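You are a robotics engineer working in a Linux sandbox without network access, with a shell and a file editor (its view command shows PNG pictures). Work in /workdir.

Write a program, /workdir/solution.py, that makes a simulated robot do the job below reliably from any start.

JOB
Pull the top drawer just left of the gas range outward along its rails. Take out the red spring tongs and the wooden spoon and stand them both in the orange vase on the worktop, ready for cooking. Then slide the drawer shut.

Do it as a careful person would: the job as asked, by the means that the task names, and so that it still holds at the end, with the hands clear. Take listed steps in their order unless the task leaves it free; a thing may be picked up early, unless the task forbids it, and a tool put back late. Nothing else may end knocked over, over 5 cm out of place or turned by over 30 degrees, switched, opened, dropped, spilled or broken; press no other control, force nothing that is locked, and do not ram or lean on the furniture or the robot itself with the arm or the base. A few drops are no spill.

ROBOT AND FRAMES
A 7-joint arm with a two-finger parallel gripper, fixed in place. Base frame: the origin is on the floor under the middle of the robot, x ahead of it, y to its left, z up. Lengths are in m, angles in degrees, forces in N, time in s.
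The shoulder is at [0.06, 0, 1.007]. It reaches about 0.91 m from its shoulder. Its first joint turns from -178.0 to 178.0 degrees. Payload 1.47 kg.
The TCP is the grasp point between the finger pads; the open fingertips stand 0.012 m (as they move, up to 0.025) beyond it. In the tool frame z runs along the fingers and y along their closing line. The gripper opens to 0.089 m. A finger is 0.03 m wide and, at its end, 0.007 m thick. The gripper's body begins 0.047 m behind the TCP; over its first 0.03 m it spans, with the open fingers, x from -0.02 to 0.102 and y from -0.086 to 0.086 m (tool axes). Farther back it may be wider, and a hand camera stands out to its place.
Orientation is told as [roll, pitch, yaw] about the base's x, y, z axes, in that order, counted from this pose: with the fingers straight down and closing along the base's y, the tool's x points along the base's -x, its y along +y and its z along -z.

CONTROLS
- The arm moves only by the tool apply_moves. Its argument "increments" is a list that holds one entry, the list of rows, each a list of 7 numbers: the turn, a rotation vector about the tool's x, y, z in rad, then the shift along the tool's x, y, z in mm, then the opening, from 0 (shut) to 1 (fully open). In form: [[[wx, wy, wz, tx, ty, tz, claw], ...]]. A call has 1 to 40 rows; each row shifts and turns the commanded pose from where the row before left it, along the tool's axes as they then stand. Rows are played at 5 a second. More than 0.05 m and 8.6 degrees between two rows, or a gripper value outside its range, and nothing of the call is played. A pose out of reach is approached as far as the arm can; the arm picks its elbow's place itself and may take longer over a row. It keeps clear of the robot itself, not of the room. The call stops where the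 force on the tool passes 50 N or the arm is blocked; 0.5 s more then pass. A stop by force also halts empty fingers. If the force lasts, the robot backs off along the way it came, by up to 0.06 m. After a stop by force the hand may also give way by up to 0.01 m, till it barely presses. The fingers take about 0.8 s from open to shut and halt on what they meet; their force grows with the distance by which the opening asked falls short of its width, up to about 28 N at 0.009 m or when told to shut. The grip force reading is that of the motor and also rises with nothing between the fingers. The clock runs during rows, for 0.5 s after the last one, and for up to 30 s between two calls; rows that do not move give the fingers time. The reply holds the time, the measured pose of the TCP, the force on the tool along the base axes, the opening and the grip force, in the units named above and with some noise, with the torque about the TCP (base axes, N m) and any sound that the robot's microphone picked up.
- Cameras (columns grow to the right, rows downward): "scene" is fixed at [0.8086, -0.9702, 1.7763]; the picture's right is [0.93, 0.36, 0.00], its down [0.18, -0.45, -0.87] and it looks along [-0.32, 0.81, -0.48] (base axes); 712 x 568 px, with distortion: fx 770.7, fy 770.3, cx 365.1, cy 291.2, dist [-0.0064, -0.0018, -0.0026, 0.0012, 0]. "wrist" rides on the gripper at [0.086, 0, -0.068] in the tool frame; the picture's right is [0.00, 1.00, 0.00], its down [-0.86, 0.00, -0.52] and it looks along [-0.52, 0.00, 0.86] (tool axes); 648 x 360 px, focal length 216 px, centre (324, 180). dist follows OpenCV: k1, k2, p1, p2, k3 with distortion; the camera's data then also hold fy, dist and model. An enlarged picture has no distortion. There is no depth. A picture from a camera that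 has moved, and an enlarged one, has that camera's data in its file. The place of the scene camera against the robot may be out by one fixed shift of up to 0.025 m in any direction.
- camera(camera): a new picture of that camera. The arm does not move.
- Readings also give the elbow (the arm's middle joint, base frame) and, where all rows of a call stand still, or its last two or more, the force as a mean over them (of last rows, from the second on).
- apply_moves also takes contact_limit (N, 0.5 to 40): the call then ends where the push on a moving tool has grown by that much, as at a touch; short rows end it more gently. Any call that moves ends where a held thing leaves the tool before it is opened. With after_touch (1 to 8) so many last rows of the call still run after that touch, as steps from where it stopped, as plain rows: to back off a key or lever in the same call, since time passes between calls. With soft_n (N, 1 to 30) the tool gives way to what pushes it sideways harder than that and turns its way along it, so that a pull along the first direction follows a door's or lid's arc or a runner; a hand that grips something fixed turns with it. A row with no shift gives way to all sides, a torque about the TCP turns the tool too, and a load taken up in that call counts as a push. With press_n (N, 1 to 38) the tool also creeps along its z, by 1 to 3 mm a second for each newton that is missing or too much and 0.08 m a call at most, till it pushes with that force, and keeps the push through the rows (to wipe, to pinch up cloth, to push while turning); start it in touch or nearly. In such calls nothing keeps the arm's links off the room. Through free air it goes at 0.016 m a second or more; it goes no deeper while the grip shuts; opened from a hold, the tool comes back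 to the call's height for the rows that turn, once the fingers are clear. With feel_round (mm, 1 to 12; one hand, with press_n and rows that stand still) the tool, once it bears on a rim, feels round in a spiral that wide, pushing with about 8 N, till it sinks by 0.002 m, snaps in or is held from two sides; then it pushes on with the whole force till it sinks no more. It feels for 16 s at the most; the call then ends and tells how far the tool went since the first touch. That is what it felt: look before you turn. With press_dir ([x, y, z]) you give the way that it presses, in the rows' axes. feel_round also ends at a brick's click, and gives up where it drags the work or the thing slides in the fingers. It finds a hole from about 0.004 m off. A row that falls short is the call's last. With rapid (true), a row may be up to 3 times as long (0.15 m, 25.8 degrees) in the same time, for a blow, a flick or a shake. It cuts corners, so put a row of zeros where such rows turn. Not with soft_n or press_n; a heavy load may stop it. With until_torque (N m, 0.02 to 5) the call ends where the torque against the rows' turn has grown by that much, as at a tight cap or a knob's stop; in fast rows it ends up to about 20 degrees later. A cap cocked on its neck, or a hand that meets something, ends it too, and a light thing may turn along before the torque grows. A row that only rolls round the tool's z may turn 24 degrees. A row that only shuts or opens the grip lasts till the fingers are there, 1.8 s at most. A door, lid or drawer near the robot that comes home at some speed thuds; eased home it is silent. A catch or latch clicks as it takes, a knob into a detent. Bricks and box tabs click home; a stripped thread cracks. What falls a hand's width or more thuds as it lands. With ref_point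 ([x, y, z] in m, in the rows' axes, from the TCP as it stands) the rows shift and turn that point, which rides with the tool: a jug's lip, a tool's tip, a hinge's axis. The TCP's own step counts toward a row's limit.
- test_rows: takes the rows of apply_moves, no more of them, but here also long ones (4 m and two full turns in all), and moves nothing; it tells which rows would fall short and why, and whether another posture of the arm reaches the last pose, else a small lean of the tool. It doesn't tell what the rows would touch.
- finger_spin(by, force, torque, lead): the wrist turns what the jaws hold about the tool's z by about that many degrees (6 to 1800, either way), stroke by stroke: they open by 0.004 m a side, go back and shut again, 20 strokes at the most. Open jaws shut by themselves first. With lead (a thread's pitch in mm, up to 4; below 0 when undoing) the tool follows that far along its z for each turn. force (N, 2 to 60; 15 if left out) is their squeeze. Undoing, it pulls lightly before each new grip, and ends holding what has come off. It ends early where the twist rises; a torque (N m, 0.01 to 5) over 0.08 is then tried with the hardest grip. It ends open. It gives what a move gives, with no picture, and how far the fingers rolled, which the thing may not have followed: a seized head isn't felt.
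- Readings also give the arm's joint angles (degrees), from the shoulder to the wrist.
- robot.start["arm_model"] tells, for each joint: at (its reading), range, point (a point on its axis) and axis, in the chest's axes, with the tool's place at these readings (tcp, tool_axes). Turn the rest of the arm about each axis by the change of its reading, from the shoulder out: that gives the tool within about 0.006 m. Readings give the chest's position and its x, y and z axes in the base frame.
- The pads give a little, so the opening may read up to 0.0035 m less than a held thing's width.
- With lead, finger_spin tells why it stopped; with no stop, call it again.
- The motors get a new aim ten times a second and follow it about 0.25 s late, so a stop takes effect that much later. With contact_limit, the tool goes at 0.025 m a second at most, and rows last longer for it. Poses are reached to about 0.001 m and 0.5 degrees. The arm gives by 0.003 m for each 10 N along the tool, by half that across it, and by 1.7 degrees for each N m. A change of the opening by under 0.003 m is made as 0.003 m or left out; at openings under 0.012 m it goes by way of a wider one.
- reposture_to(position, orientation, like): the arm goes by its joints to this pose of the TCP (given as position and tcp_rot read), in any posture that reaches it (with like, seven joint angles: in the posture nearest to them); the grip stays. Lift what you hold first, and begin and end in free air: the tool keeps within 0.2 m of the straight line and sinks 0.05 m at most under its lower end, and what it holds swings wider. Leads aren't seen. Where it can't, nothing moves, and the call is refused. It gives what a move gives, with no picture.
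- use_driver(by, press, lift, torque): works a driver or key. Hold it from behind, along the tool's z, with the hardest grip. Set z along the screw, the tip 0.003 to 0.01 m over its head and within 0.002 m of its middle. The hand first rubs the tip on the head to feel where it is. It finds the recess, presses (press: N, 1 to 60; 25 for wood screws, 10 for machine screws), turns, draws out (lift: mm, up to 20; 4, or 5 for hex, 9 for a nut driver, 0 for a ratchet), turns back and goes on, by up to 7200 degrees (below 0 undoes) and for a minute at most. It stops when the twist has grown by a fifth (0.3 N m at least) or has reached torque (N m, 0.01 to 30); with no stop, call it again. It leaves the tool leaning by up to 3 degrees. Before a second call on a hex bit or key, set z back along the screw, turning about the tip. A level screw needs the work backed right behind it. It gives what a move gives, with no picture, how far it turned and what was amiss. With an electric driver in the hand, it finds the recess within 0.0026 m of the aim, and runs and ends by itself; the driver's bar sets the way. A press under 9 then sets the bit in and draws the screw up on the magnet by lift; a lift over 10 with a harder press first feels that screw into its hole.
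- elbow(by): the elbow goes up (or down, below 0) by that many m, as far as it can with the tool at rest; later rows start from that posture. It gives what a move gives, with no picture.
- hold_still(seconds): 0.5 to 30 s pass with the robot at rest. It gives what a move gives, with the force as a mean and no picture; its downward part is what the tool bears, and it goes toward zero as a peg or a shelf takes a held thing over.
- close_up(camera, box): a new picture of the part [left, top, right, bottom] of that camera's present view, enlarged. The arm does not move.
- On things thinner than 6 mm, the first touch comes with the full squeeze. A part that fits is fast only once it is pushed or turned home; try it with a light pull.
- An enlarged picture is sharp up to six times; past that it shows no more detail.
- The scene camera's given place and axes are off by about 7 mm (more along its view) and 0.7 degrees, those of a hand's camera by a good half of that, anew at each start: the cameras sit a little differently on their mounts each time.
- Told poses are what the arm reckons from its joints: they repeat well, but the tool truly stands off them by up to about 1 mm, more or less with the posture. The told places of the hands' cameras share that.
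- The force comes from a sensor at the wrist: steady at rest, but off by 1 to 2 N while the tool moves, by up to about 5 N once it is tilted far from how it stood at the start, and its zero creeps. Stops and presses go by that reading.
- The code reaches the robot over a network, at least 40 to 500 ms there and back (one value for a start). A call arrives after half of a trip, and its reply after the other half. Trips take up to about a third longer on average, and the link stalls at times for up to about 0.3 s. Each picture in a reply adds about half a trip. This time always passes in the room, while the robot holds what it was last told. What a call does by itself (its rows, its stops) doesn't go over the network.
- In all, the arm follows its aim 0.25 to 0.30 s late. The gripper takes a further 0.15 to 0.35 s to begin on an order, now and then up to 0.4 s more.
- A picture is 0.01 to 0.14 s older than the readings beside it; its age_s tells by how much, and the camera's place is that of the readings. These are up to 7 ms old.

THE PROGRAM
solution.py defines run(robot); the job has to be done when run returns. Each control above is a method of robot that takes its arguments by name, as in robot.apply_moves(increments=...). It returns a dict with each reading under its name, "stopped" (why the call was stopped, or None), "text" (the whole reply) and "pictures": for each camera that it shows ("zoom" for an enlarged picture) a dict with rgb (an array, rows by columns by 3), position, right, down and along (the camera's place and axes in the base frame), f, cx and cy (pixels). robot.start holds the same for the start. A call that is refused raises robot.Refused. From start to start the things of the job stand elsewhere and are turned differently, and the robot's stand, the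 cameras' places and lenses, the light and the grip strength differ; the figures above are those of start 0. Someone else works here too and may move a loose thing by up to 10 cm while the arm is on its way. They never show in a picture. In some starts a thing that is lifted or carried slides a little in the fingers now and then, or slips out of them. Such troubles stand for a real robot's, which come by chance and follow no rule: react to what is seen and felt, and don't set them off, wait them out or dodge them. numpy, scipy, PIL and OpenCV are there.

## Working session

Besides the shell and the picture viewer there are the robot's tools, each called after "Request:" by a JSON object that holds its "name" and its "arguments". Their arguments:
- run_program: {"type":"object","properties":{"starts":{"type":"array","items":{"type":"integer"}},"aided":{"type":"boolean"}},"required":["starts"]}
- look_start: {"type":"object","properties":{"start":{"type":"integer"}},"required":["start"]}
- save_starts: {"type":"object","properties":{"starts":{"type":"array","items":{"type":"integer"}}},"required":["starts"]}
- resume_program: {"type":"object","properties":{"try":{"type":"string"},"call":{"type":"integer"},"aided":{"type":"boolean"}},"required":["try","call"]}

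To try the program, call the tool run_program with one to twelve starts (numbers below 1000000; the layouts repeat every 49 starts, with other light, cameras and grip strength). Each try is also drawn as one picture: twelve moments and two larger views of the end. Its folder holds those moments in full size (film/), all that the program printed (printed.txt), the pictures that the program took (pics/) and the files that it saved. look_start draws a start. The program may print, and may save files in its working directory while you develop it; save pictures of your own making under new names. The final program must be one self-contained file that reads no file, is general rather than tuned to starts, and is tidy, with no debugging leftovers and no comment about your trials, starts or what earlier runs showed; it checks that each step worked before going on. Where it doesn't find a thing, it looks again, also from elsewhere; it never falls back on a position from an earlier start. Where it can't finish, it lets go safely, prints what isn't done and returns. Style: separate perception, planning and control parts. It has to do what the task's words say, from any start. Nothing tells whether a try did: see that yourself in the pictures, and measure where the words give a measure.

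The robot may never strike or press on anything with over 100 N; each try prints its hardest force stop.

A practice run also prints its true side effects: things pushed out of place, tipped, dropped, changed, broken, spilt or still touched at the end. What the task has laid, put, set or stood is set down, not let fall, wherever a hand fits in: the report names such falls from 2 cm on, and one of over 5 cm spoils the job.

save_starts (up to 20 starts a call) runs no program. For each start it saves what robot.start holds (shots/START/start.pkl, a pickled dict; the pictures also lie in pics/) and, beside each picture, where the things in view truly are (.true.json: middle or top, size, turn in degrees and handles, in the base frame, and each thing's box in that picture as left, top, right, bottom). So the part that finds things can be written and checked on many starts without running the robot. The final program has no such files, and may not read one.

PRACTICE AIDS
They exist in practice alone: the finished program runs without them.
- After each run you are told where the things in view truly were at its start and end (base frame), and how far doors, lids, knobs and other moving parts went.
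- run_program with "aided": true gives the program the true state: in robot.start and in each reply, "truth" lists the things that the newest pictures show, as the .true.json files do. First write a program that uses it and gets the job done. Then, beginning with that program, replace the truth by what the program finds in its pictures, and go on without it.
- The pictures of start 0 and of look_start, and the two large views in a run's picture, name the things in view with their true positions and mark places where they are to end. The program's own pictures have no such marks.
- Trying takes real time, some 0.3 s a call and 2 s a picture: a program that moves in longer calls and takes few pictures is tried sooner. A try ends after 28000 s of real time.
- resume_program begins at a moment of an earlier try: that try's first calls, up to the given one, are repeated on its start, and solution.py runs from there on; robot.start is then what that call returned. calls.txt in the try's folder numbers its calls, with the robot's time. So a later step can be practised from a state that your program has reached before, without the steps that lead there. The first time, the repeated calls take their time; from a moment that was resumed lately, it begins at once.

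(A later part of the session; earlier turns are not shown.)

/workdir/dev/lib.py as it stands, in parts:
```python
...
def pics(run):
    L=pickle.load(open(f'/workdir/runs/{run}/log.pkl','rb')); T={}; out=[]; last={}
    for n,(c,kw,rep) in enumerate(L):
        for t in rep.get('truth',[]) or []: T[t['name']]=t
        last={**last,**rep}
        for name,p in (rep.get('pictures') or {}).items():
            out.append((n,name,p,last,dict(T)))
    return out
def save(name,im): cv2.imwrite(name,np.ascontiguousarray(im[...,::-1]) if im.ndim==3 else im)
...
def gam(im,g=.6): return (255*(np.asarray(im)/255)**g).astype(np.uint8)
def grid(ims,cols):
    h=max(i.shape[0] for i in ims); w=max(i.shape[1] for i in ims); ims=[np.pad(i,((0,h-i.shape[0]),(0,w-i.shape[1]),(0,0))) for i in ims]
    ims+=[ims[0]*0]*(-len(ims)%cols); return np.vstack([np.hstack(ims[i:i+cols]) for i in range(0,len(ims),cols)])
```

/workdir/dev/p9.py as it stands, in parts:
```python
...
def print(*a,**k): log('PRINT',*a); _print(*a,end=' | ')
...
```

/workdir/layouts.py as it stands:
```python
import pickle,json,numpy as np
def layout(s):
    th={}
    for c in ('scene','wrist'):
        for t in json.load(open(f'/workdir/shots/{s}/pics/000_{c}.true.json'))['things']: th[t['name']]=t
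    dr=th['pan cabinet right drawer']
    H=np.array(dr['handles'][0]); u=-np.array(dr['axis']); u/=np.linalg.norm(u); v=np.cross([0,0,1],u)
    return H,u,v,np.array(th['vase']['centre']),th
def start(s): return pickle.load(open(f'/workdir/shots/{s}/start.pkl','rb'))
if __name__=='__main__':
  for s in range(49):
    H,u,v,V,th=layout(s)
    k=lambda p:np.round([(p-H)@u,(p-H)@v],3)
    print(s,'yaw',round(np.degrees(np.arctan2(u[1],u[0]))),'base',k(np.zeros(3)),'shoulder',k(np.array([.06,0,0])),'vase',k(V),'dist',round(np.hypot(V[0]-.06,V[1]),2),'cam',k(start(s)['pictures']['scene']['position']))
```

Request:
{"name": "run_program", "arguments": {"starts": [107,127,128,129,131,133,118,124,135,141,139,112], "aided": true}}

```text
start 107: the program ran to its end; ended at 200 s after 96 calls; force stops 0; side effects: none; picture: runs/015_start107/film.png
truly, at the start (base frame, m): pan cabinet right drawer middle [0.859, -0.147, 0.77], slid to 0.0 (shut 0.0, open 0.4); vase middle [0.848, -0.174, 1.0], turned 44.0 degrees
truly, at the end (base frame, m): pan cabinet right drawer middle [0.859, -0.147, 0.77], slid to 0.0 (shut 0.0, open 0.4); tongs middle [0.861, -0.16, 1.062], turned 2.0 degrees; vase middle [0.849, -0.174, 1.0], turned 45.0 degrees; wooden spoon middle [0.829, -0.173, 1.056], turned -179.0 degrees
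truly, parts that move: pan cabinet right drawer slides from 0 (shut) to 400 (open) mm: 0 at the start, 0 to 391 on the way, 0 at the end; left front burner knob turns from 0 (shut) to 180 (open) degrees: 0 at the start, 0 to 0 on the way, 0 at the end; left rear burner knob turns from 0 (shut) to 180 (open) degrees: 0 at the start, 0 to 0 on the way, 0 at the end; pan cabinet right door turns from 0 (shut) to 100 (open) degrees: 0 at the start, 0 to 0 on the way, 0 at the end; pan cabinet left drawer slides from 0 (shut) to 400 (open) mm: 0 at the start, 0 to 0 on the way, 0 at the end
T:stand L195 t-10 W:stand L200 t-0 Done: the tongs and the spoon stand in the vase, and the drawer is shut. |

start 127: the program ran to its end; ended at 264 s after 123 calls; force stops 0; side effects: none; picture: runs/015_start127/film.png
truly, at the start (base frame, m): pan cabinet right drawer middle [0.346, 0.759, 0.77], slid to 0.0 (shut 0.0, open 0.4); vase middle [0.442, 0.634, 1.0], turned -38.0 degrees
truly, at the end (base frame, m): pan cabinet right drawer middle [0.346, 0.759, 0.77], slid to 0.0 (shut 0.0, open 0.4); tongs middle [0.373, 0.653, 1.061], turned 90.0 degrees; vase middle [0.387, 0.642, 1.0], turned -35.0 degrees; wooden spoon middle [0.382, 0.621, 1.059], turned -104.0 degrees
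truly, parts that move: pan cabinet right drawer slides from 0 (shut) to 400 (open) mm: 0 at the start, 0 to 346.5 on the way, 0 at the end; left front burner knob turns from 0 (shut) to 180 (open) degrees: 0 at the start, 0 to 0 on the way, 0 at the end; left rear burner knob turns from 0 (shut) to 180 (open) degrees: 0 at the start, 0 to 0 on the way, 0 at the end; pan cabinet right door turns from 0 (shut) to 100 (open) degrees: 0 at the start, 0 to 0 on the way, 0 at the end
T:drag L135 t-20 T:stand L195 t-10 W:stand L200 t10 Done: the tongs and the spoon stand in the vase, and the drawer is shut. |

start 128: the program ran to its end; ended at 308 s after 147 calls; force stops 0; side effects: none; picture: runs/015_start128/film.png
truly, at the start (base frame, m): pan cabinet right drawer middle [0.809, -0.147, 0.77], slid to 0.0 (shut 0.0, open 0.4); vase middle [0.841, 0.089, 1.0], turned 115.0 degrees
truly, at the end (base frame, m): pan cabinet right drawer middle [0.809, -0.147, 0.77], slid to 0.0 (shut 0.0, open 0.4); tongs middle [0.854, 0.099, 1.06], turned -7.0 degrees; vase middle [0.841, 0.089, 1.0], turned 115.0 degrees; wooden spoon middle [0.822, 0.079, 1.058], turned -173.0 degrees
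truly, parts that move: pan cabinet right drawer slides from 0 (shut) to 400 (open) mm: 0 at the start, 0 to 387.2 on the way, 0 at the end; left front burner knob turns from 0 (shut) to 180 (open) degrees: 0 at the start, 0 to 0 on the way, 0 at the end; pan cabinet right door turns from 0 (shut) to 100 (open) degrees: 0 at the start, 0 to 0 on the way, 0 at the end; pan cabinet left drawer slides from 0 (shut) to 400 (open) mm: 0 at the start, 0 to 0 on the way, 0 at the end
T:stand L205 t10 W:drag L135 t-0 W:stand L200 t-0 Done: the tongs and the spoon stand in the vase, and the drawer is shut. |

start 129: the program ran to its end; ended at 275 s after 131 calls; force stops 0; side effects: none; picture: runs/015_start129/film.png
truly, at the start (base frame, m): pan cabinet right drawer middle [0.659, -0.347, 0.77], slid to 0.0 (shut 0.0, open 0.4); vase middle [0.819, -0.224, 1.0], turned 29.0 degrees
truly, at the end (base frame, m): pan cabinet right drawer middle [0.659, -0.347, 0.77], slid to 0.0 (shut 0.0, open 0.4); tongs middle [0.828, -0.21, 1.061], turned 6.0 degrees; vase middle [0.819, -0.224, 1.0], turned 29.0 degrees; wooden spoon middle [0.799, -0.234, 1.059], turned -159.0 degrees
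truly, parts that move: pan cabinet right drawer slides from 0 (shut) to 400 (open) mm: 0 at the start, 0 to 387.1 on the way, 0 at the end; left front burner knob turns from 0 (shut) to 180 (open) degrees: 0 at the start, 0 to 0 on the way, 0 at the end; left rear burner knob turns from 0 (shut) to 180 (open) degrees: 0 at the start, 0 to 0 on the way, 0 at the end; pan cabinet right door turns from 0 (shut) to 100 (open) degrees: 0 at the start, 0 to 0 on the way, 0 at the end; pan cabinet left drawer slides from 0 (shut) to 400 (open) mm: 0 at the start, 0 to 0 on the way, 0 at the end
T:drag L115 t-0 T:stand L195 t10 W:drag L155 t-0 W:stand L200 t-0 Done: the tongs and the spoon stand in the vase, and the drawer is shut. |

start 131: the program ran to its end; ended at 302 s after 126 calls; force stops 0; side effects: none; picture: runs/015_start131/film.png
truly, at the start (base frame, m): pan cabinet right drawer middle [0.709, 0.303, 0.77], slid to 0.0 (shut 0.0, open 0.4); vase middle [0.806, 0.192, 1.0], turned 148.0 degrees; left front burner knob middle [0.455, -0.029, 0.866], turned to 0.0 degrees (shut 0.0, open 180.0)
truly, at the end (base frame, m): pan cabinet right drawer middle [0.709, 0.303, 0.77], slid to 0.0 (shut 0.0, open 0.4); tongs middle [0.8, 0.21, 1.061], turned 57.0 degrees; vase middle [0.806, 0.192, 1.0], turned 148.0 degrees; wooden spoon middle [0.795, 0.172, 1.06], turned -112.0 degrees; left front burner knob middle [0.455, -0.029, 0.866], turned to 0.0 degrees (shut 0.0, open 180.0)
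truly, parts that move: pan cabinet right drawer slides from 0 (shut) to 400 (open) mm: 0 at the start, 0 to 347.8 on the way, 0 at the end; left front burner knob turns from 0 (shut) to 180 (open) degrees: 0 at the start, 0 to 0 on the way, 0 at the end; pan cabinet right door turns from 0 (shut) to 100 (open) degrees: 0 at the start, 0 to 0 on the way, 0 at the end; left rear burner knob turns from 0 (shut) to 180 (open) degrees: 0 at the start, 0 to 0 on the way, 0 at the end; oven light key slides from 0 (shut) to 2 (open) mm: -0 at the start, -0 to -0 on the way, -0 at the end
T:stand L205 t-0 W:lay L135 t-0 W:stand L200 t-0 Done: the tongs and the spoon stand in the vase, and the drawer is shut. |

start 133: the program ran to its end; ended at 286 s after 133 calls; force stops 0; side effects: none; picture: runs/015_start133/film.png
truly, at the start (base frame, m): pan cabinet right drawer middle [0.197, 0.809, 0.77], slid to 0.0 (shut 0.0, open 0.4); vase middle [0.082, 0.706, 1.0], turned 141.0 degrees; rubber glove middle [-0.195, 0.608, 0.905]
truly, at the end (base frame, m): pan cabinet right drawer middle [0.197, 0.809, 0.77], slid to 0.0 (shut 0.0, open 0.4); tongs middle [0.063, 0.703, 1.062], turned 127.0 degrees; vase middle [0.081, 0.705, 1.0], turned 139.0 degrees; wooden spoon middle [0.097, 0.691, 1.057], turned -40.0 degrees; rubber glove middle [-0.195, 0.608, 0.905]
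truly, parts that move: pan cabinet right drawer slides from 0 (shut) to 400 (open) mm: 0 at the start, 0 to 390.2 on the way, 0 at the end; left front burner knob turns from 0 (shut) to 180 (open) degrees: 0 at the start, 0 to 0 on the way, 0 at the end; left rear burner knob turns from 0 (shut) to 180 (open) degrees: 0 at the start, 0 to 0 on the way, 0 at the end; pan cabinet right door turns from 0 (shut) to 100 (open) degrees: 0 at the start, 0 to 0 on the way, 0 at the end
T:drag L135 t-20 T:stand L205 t-0 W:drag L175 t-10 W:stand L200 t-0 Done: the tongs and the spoon stand in the vase, and the drawer is shut. |

start 118: the program ran to its end; ended at 310 s after 142 calls; force stops 0; side effects: none; picture: runs/015_start118/film.png
truly, at the start (base frame, m): pan cabinet right drawer middle [0.64, 0.363, 0.77], slid to 0.0 (shut 0.0, open 0.4); vase middle [0.573, 0.586, 1.0], turned -23.0 degrees
truly, at the end (base frame, m): pan cabinet right drawer middle [0.64, 0.363, 0.77], slid to 0.0 (shut 0.0, open 0.4); tongs middle [0.564, 0.602, 1.061], turned 74.0 degrees; vase middle [0.573, 0.586, 1.0], turned -23.0 degrees; wooden spoon middle [0.559, 0.569, 1.061], turned -134.0 degrees
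truly, parts that move: pan cabinet right drawer slides from 0 (shut) to 400 (open) mm: 0 at the start, 0 to 266.7 on the way, 0 at the end; left front burner knob turns from 0 (shut) to 180 (open) degrees: 0 at the start, 0 to 0 on the way, 0 at the end; pan cabinet right door turns from 0 (shut) to 100 (open) degrees: 0 at the start, 0 to 0 on the way, 0 at the end; left rear burner knob turns from 0 (shut) to 180 (open) degrees: 0 at the start, 0 to 0 on the way, 0 at the end; pan cabinet left drawer slides from 0 (shut) to 400 (open) mm: 0 at the start, 0 to 0 on the way, 0 at the end
T:drag L115 t-30 T:lay L115 t-20 T:stand L205 t-0 W:stand L200 t20 Done: the tongs and the spoon stand in the vase, and the drawer is shut. |

start 124: the program ran to its end; ended at 410 s after 172 calls; force stops 0; side effects: none; picture: runs/015_start124/film.png
truly, at the start (base frame, m): pan cabinet right drawer middle [0.428, 0.575, 0.77], slid to 0.0 (shut 0.0, open 0.4); vase middle [0.48, 0.685, 1.0], turned 31.0 degrees
truly, at the end (base frame, m): pan cabinet right drawer middle [0.428, 0.575, 0.77], slid to 0.0 (shut 0.0, open 0.4); tongs middle [0.485, 0.703, 1.063], turned 19.0 degrees; vase middle [0.48, 0.685, 1.0], turned 31.0 degrees; wooden spoon middle [0.459, 0.681, 1.059], turned -163.0 degrees
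truly, parts that move: pan cabinet right drawer slides from 0 (shut) to 400 (open) mm: 0 at the start, 0 to 249 on the way, 0 at the end; pan cabinet left drawer slides from 0 (shut) to 400 (open) mm: 0 at the start, 0 to 0 on the way, 0 at the end; left front burner knob turns from 0 (shut) to 180 (open) degrees: 0 at the start, 0 to 0 on the way, 0 at the end; pan cabinet right door turns from 0 (shut) to 100 (open) degrees: 0 at the start, 0 to 0 on the way, 0 at the end; left rear burner knob turns from 0 (shut) to 180 (open) degrees: 0 at the start, 0 to 0 on the way, 0 at the end
T:lay L115 t-36 T:stand L205 t-0 W:lay L25 t-25 W:stand L200 t-0 Done: the tongs and the spoon stand in the vase, and the drawer is shut. |

start 135: the program ran to its end; ended at 259 s after 132 calls; force stops 1, the hardest at 50 N; side effects: none; picture: runs/015_start135/film.png
truly, at the start (base frame, m): pan cabinet right drawer middle [0.609, 0.403, 0.77], slid to 0.0 (shut 0.0, open 0.4); vase middle [0.689, 0.316, 1.0], turned -36.0 degrees
truly, at the end (base frame, m): pan cabinet right drawer middle [0.609, 0.403, 0.77], slid to 0.0 (shut 0.0, open 0.4); tongs middle [0.681, 0.331, 1.061], turned 83.0 degrees; vase middle [0.689, 0.316, 1.0], turned -36.0 degrees
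truly, parts that move: pan cabinet right drawer slides from 0 (shut) to 400 (open) mm: 0 at the start, 0 to 255.3 on the way, 0 at the end; left front burner knob turns from 0 (shut) to 180 (open) degrees: 0 at the start, 0 to 0 on the way, 0 at the end; pan cabinet left drawer slides from 0 (shut) to 400 (open) mm: 0 at the start, 0 to 0 on the way, 0 at the end; pan cabinet right door turns from 0 (shut) to 100 (open) degrees: 0 at the start, 0 to 0 on the way, 0 at the end; left rear burner knob turns from 0 (shut) to 180 (open) degrees: 0 at the start, 0 to 0 on the way, 0 at the end; oven light key slides from 0 (shut) to 2 (open) mm: -0 at the start, -0 to -0 on the way, -0 at the end
T:lay L95 t-42 T:stand L205 t-0 The drawer: the force on the tool passed its limit at 50 N (the readings are from after the stop); the commanded pose is now the measured one | The drawer: it is not between the fingers | Not done: standing the wooden spoon in the vase (no grip on the wooden spoon is within reach) |

start 141: the program ran to its end; ended at 68 s after 57 calls; force stops 0; side effects: none; picture: runs/015_start141/film.png
truly, at the start (base frame, m): pan cabinet right drawer middle [0.358, 0.716, 0.77], slid to 0.0 (shut 0.0, open 0.4); vase middle [0.448, 0.708, 1.0], turned -156.0 degrees
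truly, at the end (base frame, m): pan cabinet right drawer middle [0.358, 0.716, 0.77], slid to 0.0 (shut 0.0, open 0.4); vase middle [0.448, 0.708, 1.0], turned -156.0 degrees
truly, parts that move: pan cabinet right drawer slides from 0 (shut) to 400 (open) mm: 0 at the start, 0 to 0 on the way, 0 at the end; left front burner knob turns from 0 (shut) to 180 (open) degrees: 0 at the start, 0 to 0 on the way, 0 at the end; left rear burner knob turns from 0 (shut) to 180 (open) degrees: 0 at the start, 0 to 0 on the way, 0 at the end; pan cabinet right door turns from 0 (shut) to 100 (open) degrees: 0 at the start, 0 to 0 on the way, 0 at the end
The drawer: stopped in row 1: the force on the tool changed by as much as was asked; the commanded pose now lies on the row's line, as far along as the tool got | The drawer: stopped in row 2: the force on the tool changed by as much as was asked; the commanded pose now lies on the row's line, as far along as the tool got | The drawer: stopped in row 1: the force on the tool changed by as much as was asked; the commanded pose now lies on the row's line, as far along as the tool got | The drawer: stopped in row 2: the force on the tool changed by as much as was asked; the commanded pose now lies on the row's line, as far along as the tool got | The drawer: stopped in row 2: the force on the tool changed by as much as was asked; the commanded pose now lies on the row's line, as far along as the tool got | The drawer: stopped in row 1: the force on the tool changed by as much as was asked; the commanded pose now lies on the row's line, as far along as the tool got | Not done: opening the drawer and standing the utensils in the vase (the drawer would not open) |

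start 139: the program ran to its end; ended at 181 s after 117 calls; force stops 0; side effects: none; picture: runs/015_start139/film.png
truly, at the start (base frame, m): pan cabinet right drawer middle [0.428, 0.575, 0.77], slid to 0.0 (shut 0.0, open 0.4); vase middle [0.515, 0.637, 1.0], turned -112.0 degrees
truly, at the end (base frame, m): pan cabinet right drawer middle [0.428, 0.575, 0.77], slid to 0.0 (shut 0.0, open 0.4); tongs middle [0.521, 0.502, 0.747], turned -137.0 degrees; vase middle [0.515, 0.637, 1.0], turned -112.0 degrees
truly, parts that move: pan cabinet right drawer slides from 0 (shut) to 400 (open) mm: 0 at the start, 0 to 248.6 on the way, 0 at the end; left front burner knob turns from 0 (shut) to 180 (open) degrees: 0 at the start, 0 to 0 on the way, 0 at the end; left rear burner knob turns from 0 (shut) to 180 (open) degrees: 0 at the start, 0 to 0 on the way, 0 at the end; pan cabinet right door turns from 0 (shut) to 100 (open) degrees: 0 at the start, 0 to 0 on the way, 0 at the end
The drawer: stopped in row 2: the force on the tool changed by as much as was asked; the commanded pose now lies on the row's line, as far along as the tool got | The drawer: stopped in row 1: the force on the tool changed by as much as was asked; the commanded pose now lies on the row's line, as far along as the tool got | The drawer: stopped in row 2: the force on the tool changed by as much as was asked; the commanded pose now lies on the row's line, as far along as the tool got | Not done: standing the tongs in the vase (no grip on the tongs is within reach); standing the wooden spoon in the vase (no grip on the wooden spoon is within reach) |

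start 112: the program ran to its end; ended at 635 s after 256 calls; force stops 0; side effects: none; picture: runs/015_start112/film.png
truly, at the start (base frame, m): pan cabinet right drawer middle [0.247, 0.659, 0.77], slid to 0.0 (shut 0.0, open 0.4); vase middle [0.118, 0.776, 1.0], turned 141.0 degrees
truly, at the end (base frame, m): pan cabinet right drawer middle [0.247, 0.659, 0.77], slid to 0.0 (shut 0.0, open 0.4); tongs middle [0.102, 0.771, 1.064], turned 106.0 degrees; vase middle [0.118, 0.776, 1.0], turned 140.0 degrees; wooden spoon middle [0.116, 0.787, 1.066], turned 39.0 degrees
truly, parts that move: pan cabinet right drawer slides from 0 (shut) to 400 (open) mm: 0 at the start, 0 to 251.7 on the way, 0 at the end; left front burner knob turns from 0 (shut) to 180 (open) degrees: 0 at the start, 0 to 0 on the way, 0 at the end; pan cabinet right door turns from 0 (shut) to 100 (open) degrees: 0 at the start, 0 to 0 on the way, 0 at the end; pan cabinet left drawer slides from 0 (shut) to 400 (open) mm: 0 at the start, 0 to 0 on the way, 0 at the end
T:stand L250 t10 W:lay L75 t-20 W:stand L200 t-0 (retry) The wooden spoon: it cannot be stood in the vase as it is held | W:stand L200 t10 The wooden spoon: it does not lie where it was seen | W:stand L200 t10 (retry) (retry) (retry) (retry) (retry) (retry) The wooden spoon: it does not reach the vase's floor | W:stand L200 t-0 (retry) Done: the tongs and the spoon stand in the vase, and the drawer is shut. |
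```

```bash
cd /workdir; sed -n 1,32p runs/015_start141/calls.log | cut -c1-200; echo; sed -n 1,75p runs/015_start139/calls.log | grep -v repos | cut -c1-230
```

```text
> survey
  #3 repos t4  [0.3362, 0.382, 1.2655] F [-0.2, -0.3, 0.4] w 0.0887 q [65, 2, -10, 67, 0, 101, -83] dq12   
  #4 repos t5  [0.263, 0.5718, 1.1788] F [0.3, 0.0, 0.1] w 0.0887 q [88, 13, -20, 74, 3, 74, -24] dq4   
  #7 repos t8  [0.2995, 0.5553, 1.1417] F [0.5, 0.0, -0.3] w 0.0887 q [74, 7, -10, 89, 11, 60, -31] dq2   
  #10 repos t10  [0.2719, 0.5671, 1.1264] F [0.2, 0.0, 0.1] w 0.0887 q [96, 6, -27, 94, 0, 55, -23] dq4   
  #13 repos t13  [0.2868, 0.5587, 1.2024] F [-0.1, 0.2, 0.2] w 0.0887 q [92, 10, -29, 76, 6, 71, 4] dq4   
< survey ('kitchen err', [-12, -11], np.float64(0.16), 'vase', [-2, 5], 'cam', [1, -11, 12, -2], 'scene', [24, -1, 17])
> slide_once
  #17 apply t17  [0.287, 0.5587, 1.2026] F [0.1, 0.0, 0.1] w 0.036 q [92, 10, -29, 76, 6, 71, 4]    
  #18 repos t18  [0.1338, 0.5092, 0.9374] F [-0.4, 0.0, -0.1] w 0.036 q [89, 26, 5, 88, -25, 88, 18] dq2   
  #19 repos t20  [0.0328, 0.4303, 0.8331] F [0.1, -0.2, 0.0] w 0.036 q [88, 42, 34, 100, -54, 105, 30] dq1   
  #20 repos t21  [0.1317, 0.5705, 0.8246] F [0.2, 0.0, 0.2] w 0.036 q [72, 56, 46, 90, -88, 104, 28] dq3   
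  #21 apply t22  [0.1678, 0.5692, 0.8069] F [1.1, 0.4, 0.3] w 0.036 q [69, 56, 43, 92, -91, 101, 28]    
  #22 apply t24  [0.184, 0.5696, 0.7986] F [-0.2, -1.8, -0.4] w 0.036 q [67, 56, 42, 93, -91, 98, 29]  {'contact_limit': 8} STOP stopped in row 1: the force on the tool changed by as much as was asked
  #23 apply t25  [0.1839, 0.5698, 0.7988] F [-0.2, -2.0, -0.4] w 0.0357 q [67, 56, 42, 93, -91, 99, 29]    
  #24 apply t26  [0.1222, 0.5707, 0.8298] F [0.3, -0.1, 0.0] w 0.036 q [74, 54, 44, 90, -87, 104, 28]    
< slide_once RAISES stopped in row 1: the force on the tool changed by as much as was asked; the commanded pose now lies on the row's line, as far along as the tool got
PRINT The drawer: stopped in row 1: the force on the tool changed by as much as was asked; the commanded pose now lies on the row's line, as far along as the tool got
> slide_once
  #25 apply t28  [0.1211, 0.5712, 0.8295] F [0.0, 0.1, 0.2] w 0.036 q [74, 55, 44, 90, -87, 104, 28]    
  #26 repos t29  [0.1321, 0.5704, 0.8237] F [0.0, -0.1, 0.4] w 0.036 q [68, 59, 52, 90, -94, 109, 28] dq3   
  #27 apply t30  [0.1672, 0.5702, 0.808] F [0.3, 0.0, 0.2] w 0.036 q [64, 59, 50, 92, -95, 105, 28]    
  #28 apply t32  [0.185, 0.5687, 0.7973] F [-0.2, -1.0, 0.2] w 0.036 q [63, 59, 49, 93, -96, 103, 28]  {'contact_limit': 8} STOP stopped in row 2: the force on the tool changed by as much as was asked
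  #29 apply t32  [0.1851, 0.5694, 0.7987] F [-1.0, -1.7, 0.0] w 0.036 q [64, 60, 49, 93, -96, 104, 28]    
  #30 apply t34  [0.1231, 0.5701, 0.8294] F [0.2, 0.2, 0.0] w 0.036 q [70, 58, 50, 89, -91, 109, 28]    
< slide_once RAISES stopped in row 2: the force on the tool changed by as much as was asked; the commanded pose now lies on the row's line, as far along as the tool got
PRINT The drawer: stopped in row 2: the force on the tool changed by as much as was asked; the commanded pose now lies on the row's line, as far along as the tool got
> slide_once
  #31 apply t35  [0.1228, 0.5703, 0.8293] F [0.3, 0.1, 0.2] w 0.036 q [70, 58, 50, 89, -91, 109, 28]    
  #32 repos t36  [0.1309, 0.5711, 0.8248] F [0.3, 0.2, 0.2] w 0.036 q [70, 57, 48, 90, -90, 106, 28] dq1   
  #33 apply t37  [0.1677, 0.5691, 0.8067] F [0.2, 0.0, 0.3] w 0.036 q [67, 57, 46, 92, -92, 103, 28]    
  #34 apply t39  [0.184, 0.5695, 0.7977] F [-1.6, -0.3, 0.3] w 0.036 q [66, 57, 45, 93, -93, 100, 28]  {'contact_limit': 8} STOP stopped in row 1: the force on the tool changed by as much as was asked

> survey
< survey ('kitchen err', [0, 1], np.float64(-0.11), 'vase', [-2, -3], 'cam', [1, -5, 1, -2], 'scene', [3, 15, 8])
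> slide_once
  #17 apply t16  [0.3535, 0.4297, 1.2081] F [0.0, -0.1, 0.0] w 0.036 q [51, -4, 2, 89, 6, 75, -40]    
  #20 apply t21  [0.2366, 0.4095, 0.7999] F [-0.3, -0.4, 0.1] w 0.036 q [68, 34, 29, 131, -90, 90, 58]    
  #21 apply t22  [0.2645, 0.4105, 0.7908] F [-0.2, -0.1, 0.2] w 0.036 q [67, 35, 26, 131, -94, 89, 59]  {'contact_limit': 8}  
  #22 apply t24  [0.2648, 0.4108, 0.7918] F [0.3, 0.1, 2.6] w 0.0121 q [67, 35, 26, 131, -94, 89, 59]    
  #23 apply t26  [0.1829, 0.3286, 0.7917] F [6.4, 7.3, 0.3] w 0.0121 q [73, 31, 34, 143, -82, 94, 69]    
  #24 apply t28  [0.1829, 0.3285, 0.7917] F [-0.1, -0.3, 0.2] w 0.0357 q [73, 31, 34, 143, -82, 94, 69]    
  #25 apply t29  [0.1125, 0.3214, 0.8093] F [-0.3, 0.0, 0.3] w 0.0357 q [80, 32, 40, 139, -70, 99, 69]    
< slide_once goal 0.115 pull 0.112
> slide_once
  #26 apply t31  [0.1128, 0.3215, 0.8092] F [-0.2, -0.1, 0.2] w 0.0456 q [79, 32, 40, 139, -70, 99, 69]    
  #29 apply t35  [0.1656, 0.4254, 0.8979] F [-0.2, -0.2, 0.1] w 0.0456 q [65, -1, 11, 130, 0, 51, 121]    
  #30 apply t37  [0.1665, 0.4255, 0.8677] F [0.1, -0.3, 0.0] w 0.0456 q [65, 2, 11, 132, 0, 46, 122]  {'contact_limit': 8}  
  #31 apply t39  [0.1634, 0.4229, 0.8667] F [-5.1, -6.8, 2.1] w 0.0189 q [65, 2, 11, 132, 0, 46, 122]    
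  #32 apply t42  [0.0689, 0.3283, 0.867] F [9.5, 4.3, -0.2] w 0.0189 q [71, -20, 18, 154, 9, 45, 127]    
  #33 apply t43  [0.0689, 0.3283, 0.867] F [-0.2, 0.0, -0.3] w 0.0456 q [71, -20, 18, 154, 9, 45, 127]    
  #34 apply t45  [0.0658, 0.3255, 0.9365] F [-0.1, -0.1, -0.1] w 0.0456 q [71, -28, 17, 148, 9, 60, 126]    
< slide_once goal 0.250 pull 0.242
> track_vase
< track_vase (np.float64(0.003), [-2, -3])
  #36 apply t47  [0.0657, 0.3254, 0.9367] F [-0.1, -0.3, -0.3] w 0.0883 q [71, -28, 17, 148, 9, 60, 126]    
> look_over
< look_over ('FOUND', ['floor', 'pull 0.217 true 0.249', 'ton [1, -2, -5] tilt0 at [0.14, -0.11, -0.14, -0.1]', 'woo [-2, 2, 0] tilt0 at [-0.14, -0.02, 0.16, -0.02]', 'tur [-8, 0, 4] tilt0 at [-0.15, 0.07, 0.18, 0.07]'])
> track_vase
< track_vase (np.float64(0.003), [-2, -3])
  #40 apply t54  [0.1404, 0.3071, 0.9918] F [-0.1, -0.4, -0.2] w 0.0883 q [107, -47, -16, 155, -38, 64, 80]    
> look_over
< look_over ('FOUND', ['floor', 'pull 0.216 true 0.249', 'woo [-2, 3, -1] tilt0 at [-0.14, -0.02, 0.16, -0.02]', 'tur [-8, -1, 1] tilt0 at [-0.15, 0.07, 0.18, 0.07]', 'ton [1, -2, -4] tilt0 at [0.14, -0.11, -0.14, -0.1]'])
> track_vase
< track_vase (np.float64(0.002), [-2, -3])
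  #44 apply t63  [0.1506, 0.316, 0.9941] F [-0.3, -0.2, -0.3] w 0.0883 q [115, -50, -25, 154, -44, 64, 51]    
> look_over
< look_over ('FOUND', ['floor', 'pull 0.212 true 0.249', 'woo [-2, 3, 0] tilt0 at [-0.14, -0.02, 0.16, -0.02]', 'tur [-8, -1, 4] tilt0 at [-0.15, 0.07, 0.18, 0.07]', 'ton [0, -1, -5] tilt0 at [0.14, -0.11, -0.14, -0.1]'])
> track_vase
< track_vase (np.float64(0.003), [-2, -3])
  #48 apply t72  [0.1515, 0.3184, 0.9409] F [-0.3, -0.3, -0.1] w 0.0883 q [121, -46, -32, 159, -55, 61, 92]    
> look_over
< look_over ('FOUND', ['floor', 'pull 0.212 true 0.249', 'tur [-8, 0, 3] tilt0 at [-0.15, 0.07, 0.18, 0.07]', 'ton [0, -1, -5] tilt0 at [0.14, -0.11, -0.14, -0.1]', 'woo [5, 3, 1] tilt0 at [-0.14, -0.02, 0.16, -0.02]'])
> track_vase
< track_vase (np.float64(0.003), [-2, -3])
  #52 apply t77  [0.1533, 0.3203, 0.941] F [-0.3, -0.3, 0.1] w 0.0883 q [118, -44, -31, 158, -53, 59, 91]    
> look_over
< look_over ('FOUND', ['floor', 'pull 0.212 true 0.249', 'tur [-10, 0, 2] tilt0 at [-0.15, 0.07, 0.18, 0.07]', 'ton [1, -2, -5] tilt0 at [0.14, -0.11, -0.14, -0.1]', 'woo [3, 2, 1] tilt0 at [-0.14, -0.02, 0.16, -0.02]'])
> track_vase
< track_vase (np.float64(0.003), [-2, -3])
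  #56 apply t83  [0.1341, 0.3383, 0.9399] F [-0.1, -0.4, -0.1] w 0.0883 q [100, -29, -7, 153, -40, 54, 85]    
> look_over
< look_over ('FOUND', ['floor', 'pull 0.211 true 0.249', 'tur [-10, 0, 2] tilt0 at [-0.15, 0.07, 0.18, 0.07]', 'ton [2, -3, -5] tilt0 at [0.14, -0.11, -0.14, -0.1]', 'woo [0, 2, 1] tilt0 at [-0.14, -0.02, 0.16, -0.02]'])
> track_vase
< track_vase (np.float64(0.003), [-2, -3])
  #60 apply t89  [0.1342, 0.3384, 0.9399] F [-0.2, -0.4, -0.2] w 0.0883 q [90, -29, 2, 154, -35, 52, 82]    
> look_over
< look_over ('FOUND', ['floor', 'pull 0.211 true 0.249', 'tur [-6, 1, 1] tilt0 at [-0.15, 0.07, 0.18, 0.07]', 'woo [1, 2, 0] tilt0 at [-0.14, -0.02, 0.16, -0.02]', 'ton [1, -2, -5] tilt0 at [0.14, -0.11, -0.14, -0.1]'])
> track_vase
< track_vase (np.float64(0.003), [-2, -3])
  #64 apply t96  [0.1341, 0.3384, 0.9399] F [-0.2, -0.2, -0.2] w 0.0883 q [94, -29, -1, 154, -37, 53, 83]    
> look_over
```

```bash
cd /workdir && grep -h "< survey" runs/015_*/calls.log runs/014_*/calls.log | cut -c1-150; ls -d runs/015_* runs/014_* | tr '\n' ' '; grep -n "" runs/015_start135/calls.log | sed -n '95,200p' | grep -v repos | cut -c1-250
```

```text
< survey ('kitchen err', [2, 1], np.float64(0.02), 'vase', [1, 3], 'cam', [3, 1, -7, 7], 'scene', [-16, 5, -6])
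< survey ('kitchen err', [0, 0], np.float64(0.09), 'vase', [2, -2], 'cam', [0, 0, 6, 5], 'scene', [-1, -9, -5])
< survey ('kitchen err', [1, 2], np.float64(-0.07), 'vase', [0, -1], 'cam', [4, 0, 12, -4], 'scene', [-16, -3, -4])
< survey ('kitchen err', [-1, -1], np.float64(0.01), 'vase', [2, 2], 'cam', [-3, 0, -3, -3], 'scene', [13, -26, 17])
< survey ('kitchen err', [3, 0], np.float64(-0.26), 'vase', [2, -1], 'cam', [0, 1, 3, 1], 'scene', [-10, 12, 18])
< survey ('kitchen err', [0, 0], np.float64(0.07), 'vase', [-2, -5], 'cam', [-2, -2, 2, 1], 'scene', [-18, 10, 1])
< survey ('kitchen err', [-1, 0], np.float64(-0.16), 'vase', [-1, -2], 'cam', [0, 1, -3, 1], 'scene', [9, 6, 15])
< survey ('kitchen err', [-3, 0], np.float64(0.4), 'vase', [0, 0], 'cam', [-3, -2, -1, -5], 'scene', [7, 16, -3])
< survey ('kitchen err', [-1, 0], np.float64(0.09), 'vase', [-2, 2], 'cam', [4, -4, 4, -4], 'scene', [2, 5, 5])
< survey ('kitchen err', [1, -1], np.float64(0.44), 'vase', [-1, 3], 'cam', [-2, -1, 2, -7], 'scene', [9, -18, 13])
< survey ('kitchen err', [0, 1], np.float64(-0.11), 'vase', [-2, -3], 'cam', [1, -5, 1, -2], 'scene', [3, 15, 8])
< survey ('kitchen err', [-12, -11], np.float64(0.16), 'vase', [-2, 5], 'cam', [1, -11, 12, -2], 'scene', [24, -1, 17])
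< survey ('kitchen err', [-2, 0], np.float64(0.17), 'vase', [0, 1], 'cam', [0, -3, -4, 2], 'scene', [-16, 9, 3])
< survey ('kitchen err', [-2, 1], np.float64(-0.05), 'vase', [2, 0], 'cam', [2, 0, 4, -1], 'scene', [-8, -12, 5])
< survey ('kitchen err', [-1, -2], np.float64(0.11), 'vase', [1, -1], 'cam', [-5, -1, 6, -4], 'scene', [7, -16, 4])
< survey ('kitchen err', [1, -2], np.float64(0.0), 'vase', [-1, 0], 'cam', [-1, -1, -2, -6], 'scene', [4, -3, 7])
< survey ('kitchen err', [0, 4], np.float64(-0.24), 'vase', [0, -2], 'cam', [2, -4, 5, 4], 'scene', [7, -21, 4])
< survey ('kitchen err', [0, -2], np.float64(0.08), 'vase', [2, -1], 'cam', [1, -2, -3, 2], 'scene', [-18, 15, -9])
< survey ('kitchen err', [-1, 0], np.float64(-0.15), 'vase', [2, -1], 'cam', [0, 1, -4, 3], 'scene', [-10, 1, -6])
< survey ('kitchen err', [0, 1], np.float64(-0.18), 'vase', [0, 1], 'cam', [-3, -2, 6, 11], 'scene', [-14, -3, 1])
< survey ('kitchen err', [-2, 2], np.float64(0.08), 'vase', [2, 0], 'cam', [1, -5, -1, -4], 'scene', [3, -31, -11])
< survey ('kitchen err', [0, 4], np.float64(-0.15), 'vase', [1, 1], 'cam', [-3, -2, 10, -3], 'scene', [16, 7, -1])
< survey ('kitchen err', [0, -2], np.float64(0.42), 'vase', [-4, -3], 'cam', [-4, -2, 0, 4], 'scene', [-27, 2, 21])
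< survey ('kitchen err', [-1, -1], np.float64(0.04), 'vase', [1, 1], 'cam', [-3, -5, -4, -2], 'scene', [-6, 3, 0])
runs/014_start57 runs/014_start59 runs/014_start60 runs/014_start61 runs/014_start64 runs/014_start65 runs/014_start68 runs/014_start70 runs/014_start71 runs/014_start72 runs/014_start76 runs/014_start77 runs/015_start107 runs/015_start112 runs/015_start118 runs/015_start124 runs/015_start127 runs/015_start128 runs/015_start129 runs/015_start131 runs/015_start133 runs/015_start135 runs/015_start139 runs/015_start141 96:> track_vase
97:< track_vase (np.float64(0.001), [12, -2])
98:< check_vase [('ton', 'foot', [-11, -28, 5], 'handle', [117, 3, -4], [0.925, 1.197])]
99:> track_vase
100:< track_vase (np.float64(0.001), [12, -2])
101:  #84 apply t176  [0.5768, 0.2043, 1.2119] F [-1.1, 0.7, -0.7] w 0.0888 q [81, -30, -53, 119, -9, 27, -140]    
102:> look_over
104:< look_over ('FOUND', ['floor', 'pull 0.224 true 0.255', 'tur [-4, -2, 6] tilt0 at [-0.08, 0.11, 0.25, 0.11]', 'woo [-3, 0, 2] tilt0 at [-0.07, 0.02, 0.23, 0.02]'])
105:> track_vase
106:< track_vase (np.float64(0.001), [12, -2])
107:  #88 apply t184  [0.3158, 0.374, 1.0018] F [-0.5, -0.3, -0.3] w 0.0888 q [82, -5, -33, 117, 14, 68, -107]    
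108:> look_over
110:< look_over ('FOUND', ['floor', 'pull 0.222 true 0.255', 'tur [-5, -3, 7] tilt0 at [-0.08, 0.11, 0.25, 0.11]', 'woo [-4, 1, 0] tilt0 at [-0.07, 0.02, 0.23, 0.02]'])
111:> track_vase
112:< track_vase (np.float64(0.002), [12, -2])
113:  #92 apply t192  [0.3313, 0.3743, 1.003] F [-0.7, -0.3, -0.5] w 0.0888 q [82, -3, -34, 114, 14, 69, -109]    
114:> look_over
116:< look_over ('FOUND', ['floor', 'pull 0.222 true 0.255', 'tur [-5, -3, 10] tilt0 at [-0.08, 0.11, 0.25, 0.11]', 'woo [-3, 0, 2] tilt0 at [-0.07, 0.02, 0.23, 0.02]'])
117:> track_vase
118:< track_vase (np.float64(0.001), [12, -2])
119:  #96 apply t200  [0.3395, 0.4036, 1.0033] F [-0.5, -0.5, -0.4] w 0.0888 q [79, 12, -32, 97, 16, 83, -137]    
120:> look_over
122:< look_over ('FOUND', ['floor', 'pull 0.222 true 0.255', 'tur [-5, -3, 7] tilt0 at [-0.08, 0.11, 0.25, 0.11]', 'woo [-3, 0, 2] tilt0 at [-0.07, 0.02, 0.23, 0.02]'])
123:> track_vase
124:< track_vase (np.float64(0.002), [12, -2])
125:  #100 apply t206  [0.3393, 0.4037, 1.0034] F [-0.4, -0.4, -0.3] w 0.0888 q [52, 10, -2, 98, 11, 82, -133]    
126:> look_over
128:< look_over ('FOUND', ['floor', 'pull 0.222 true 0.255', 'tur [-5, -2, 6] tilt0 at [-0.08, 0.11, 0.25, 0.11]', 'woo [-3, 0, 1] tilt0 at [-0.07, 0.02, 0.23, 0.02]'])
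129:> track_vase
130:< track_vase (np.float64(0.001), [12, -2])
131:  #104 apply t214  [0.3394, 0.4037, 1.0034] F [-0.5, -0.4, -0.3] w 0.0888 q [52, 10, -2, 98, 11, 82, -133]    
132:> look_over
134:< look_over ('FOUND', ['floor', 'pull 0.222 true 0.255', 'tur [-5, -3, 7] tilt0 at [-0.08, 0.11, 0.25, 0.11]', 'woo [-4, -1, 3] tilt0 at [-0.07, 0.02, 0.23, 0.02]'])
135:> slide_once
136:  #107 apply t222 cpu5 [0.3394, 0.4036, 1.0034] F [-0.4, -0.5, -0.1] w 0.0359 q [42, 10, 9, 98, 9, 81, -132]    
140:< slide_once RAISES the force on the tool passed its limit at 50 N (the readings are from after the stop); the commanded pose is now the measured one
141:PRINT The drawer: the force on the tool passed its limit at 50 N (the readings are from after the stop); the commanded pose is now the measured one
142:> slide_once
143:  #111 apply t228  [0.1292, 0.3572, 0.8681] F [-0.2, 0.7, 1.1] w 0.0365 q [70, 14, 34, 128, -45, 84, -121]    
145:  #113 apply t230  [0.1254, 0.4279, 0.8113] F [-9.2, -0.1, 1.2] w 0.0375 q [74, 25, 32, 127, -69, 77, -118]    
146:  #114 apply t233  [0.1558, 0.4281, 0.7917] F [-9.9, 4.1, -3.1] w 0.04 q [72, 27, 30, 128, -73, 74, -117]  {'contact_limit': 8}  
147:  #115 apply t235  [0.1548, 0.4281, 0.7931] F [-11.5, 2.9, 0.4] w 0.0305 q [72, 27, 30, 128, -72, 75, -117]    
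148:  #116 apply t237  [0.1551, 0.4279, 0.7927] F [-0.3, 0.8, -1.1] w 0.0359 q [72, 27, 30, 127, -72, 75, -117]    
149:  #117 apply t238  [0.1056, 0.4253, 0.8326] F [-0.1, 0.8, -1.2] w 0.0359 q [76, 23, 35, 126, -65, 80, -119]    
150:< slide_once RAISES it is not between the fingers
151:PRINT The drawer: it is not between the fingers
152:> slide_once
153:  #118 apply t239  [0.1058, 0.4254, 0.8323] F [-0.2, 0.7, -1.1] w 0.0359 q [76, 23, 35, 126, -65, 80, -119]    
155:  #120 apply t242  [0.1321, 0.4272, 0.8106] F [-0.3, 1.0, -0.7] w 0.0359 q [61, 30, 46, 127, -73, 83, -117]    
156:  #121 apply t244  [0.1563, 0.4268, 0.793] F [-0.4, 0.9, -0.9] w 0.0359 q [60, 31, 44, 128, -77, 81, -115]  {'contact_limit': 8}  
157:  #122 apply t245  [0.1589, 0.4265, 0.7967] F [3.2, -1.7, 8.6] w 0.0119 q [60, 31, 43, 128, -77, 82, -115]    
158:  #123 apply t249  [0.3591, 0.4268, 0.7964] F [-9.5, -10.3, 14.5] w 0.0116 q [43, 29, 31, 126, -95, 64, -125]    
159:> press_home
160:  #124 apply t251  [0.3786, 0.4294, 0.7938] F [0.9, 3.0, -2.7] w 0.0116 q [41, 30, 30, 125, -97, 61, -126]  {'contact_limit': 10} STOP stopped in row 9: the force on the tool changed by as much as was asked; the commanded pose now lies on the ro 
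161:  #125 apply t253  [0.3787, 0.4294, 0.7938] F [-1.2, 1.0, -0.8] w 0.0116 q [41, 30, 30, 125, -97, 61, -127]  {'contact_limit': 16} STOP stopped in row 5: the force on the tool changed by as much as was asked; the commanded pose now lies on the ro
162:  #126 apply t254  [0.3789, 0.4293, 0.7939] F [-0.5, 0.9, -1.0] w 0.0365 q [41, 30, 30, 125, -97, 61, -127]    
163:  #127 apply t256  [0.3216, 0.4276, 0.834] F [-0.4, 0.8, -1.1] w 0.0365 q [44, 21, 35, 130, -87, 64, -129]    
164:< slide_once goal 0.000 pull 0.000
165:> withdraw
168:PRINT Not done: standing the wooden spoon in the vase (no grip on the wooden spoon is within reach)
```

```bash
cd /workdir && cat > /tmp/e1.py <<'E'
exec(open('/workdir/dev/lib.py').read())
P=[p for p in pics('015_start141') if p[1]=='wrist'][:10]; print([p[0] for p in P])
ims=[gam(p[2]['rgb']) for p in P if p[0] in (0,5,8,11,14)][:4]
Q=[p for p in pics('015_start139') if p[1]=='wrist' and p[0]>35]; print([p[0] for p in Q])
Q2=[p for p in pics('015_start135') if p[1]=='wrist' and p[0]>84]
ims+= [gam(Q[0][2]['rgb']),gam(Q2[0][2]['rgb'])]
save('/tmp/v/a.png',grid(ims,2))
E
python3 /tmp/e1.py
```

```text
[0, 2, 5, 6, 8, 9, 11, 12, 14, 15]
[38, 42, 46, 50, 54, 58, 62, 66, 70, 74, 78, 82]
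```

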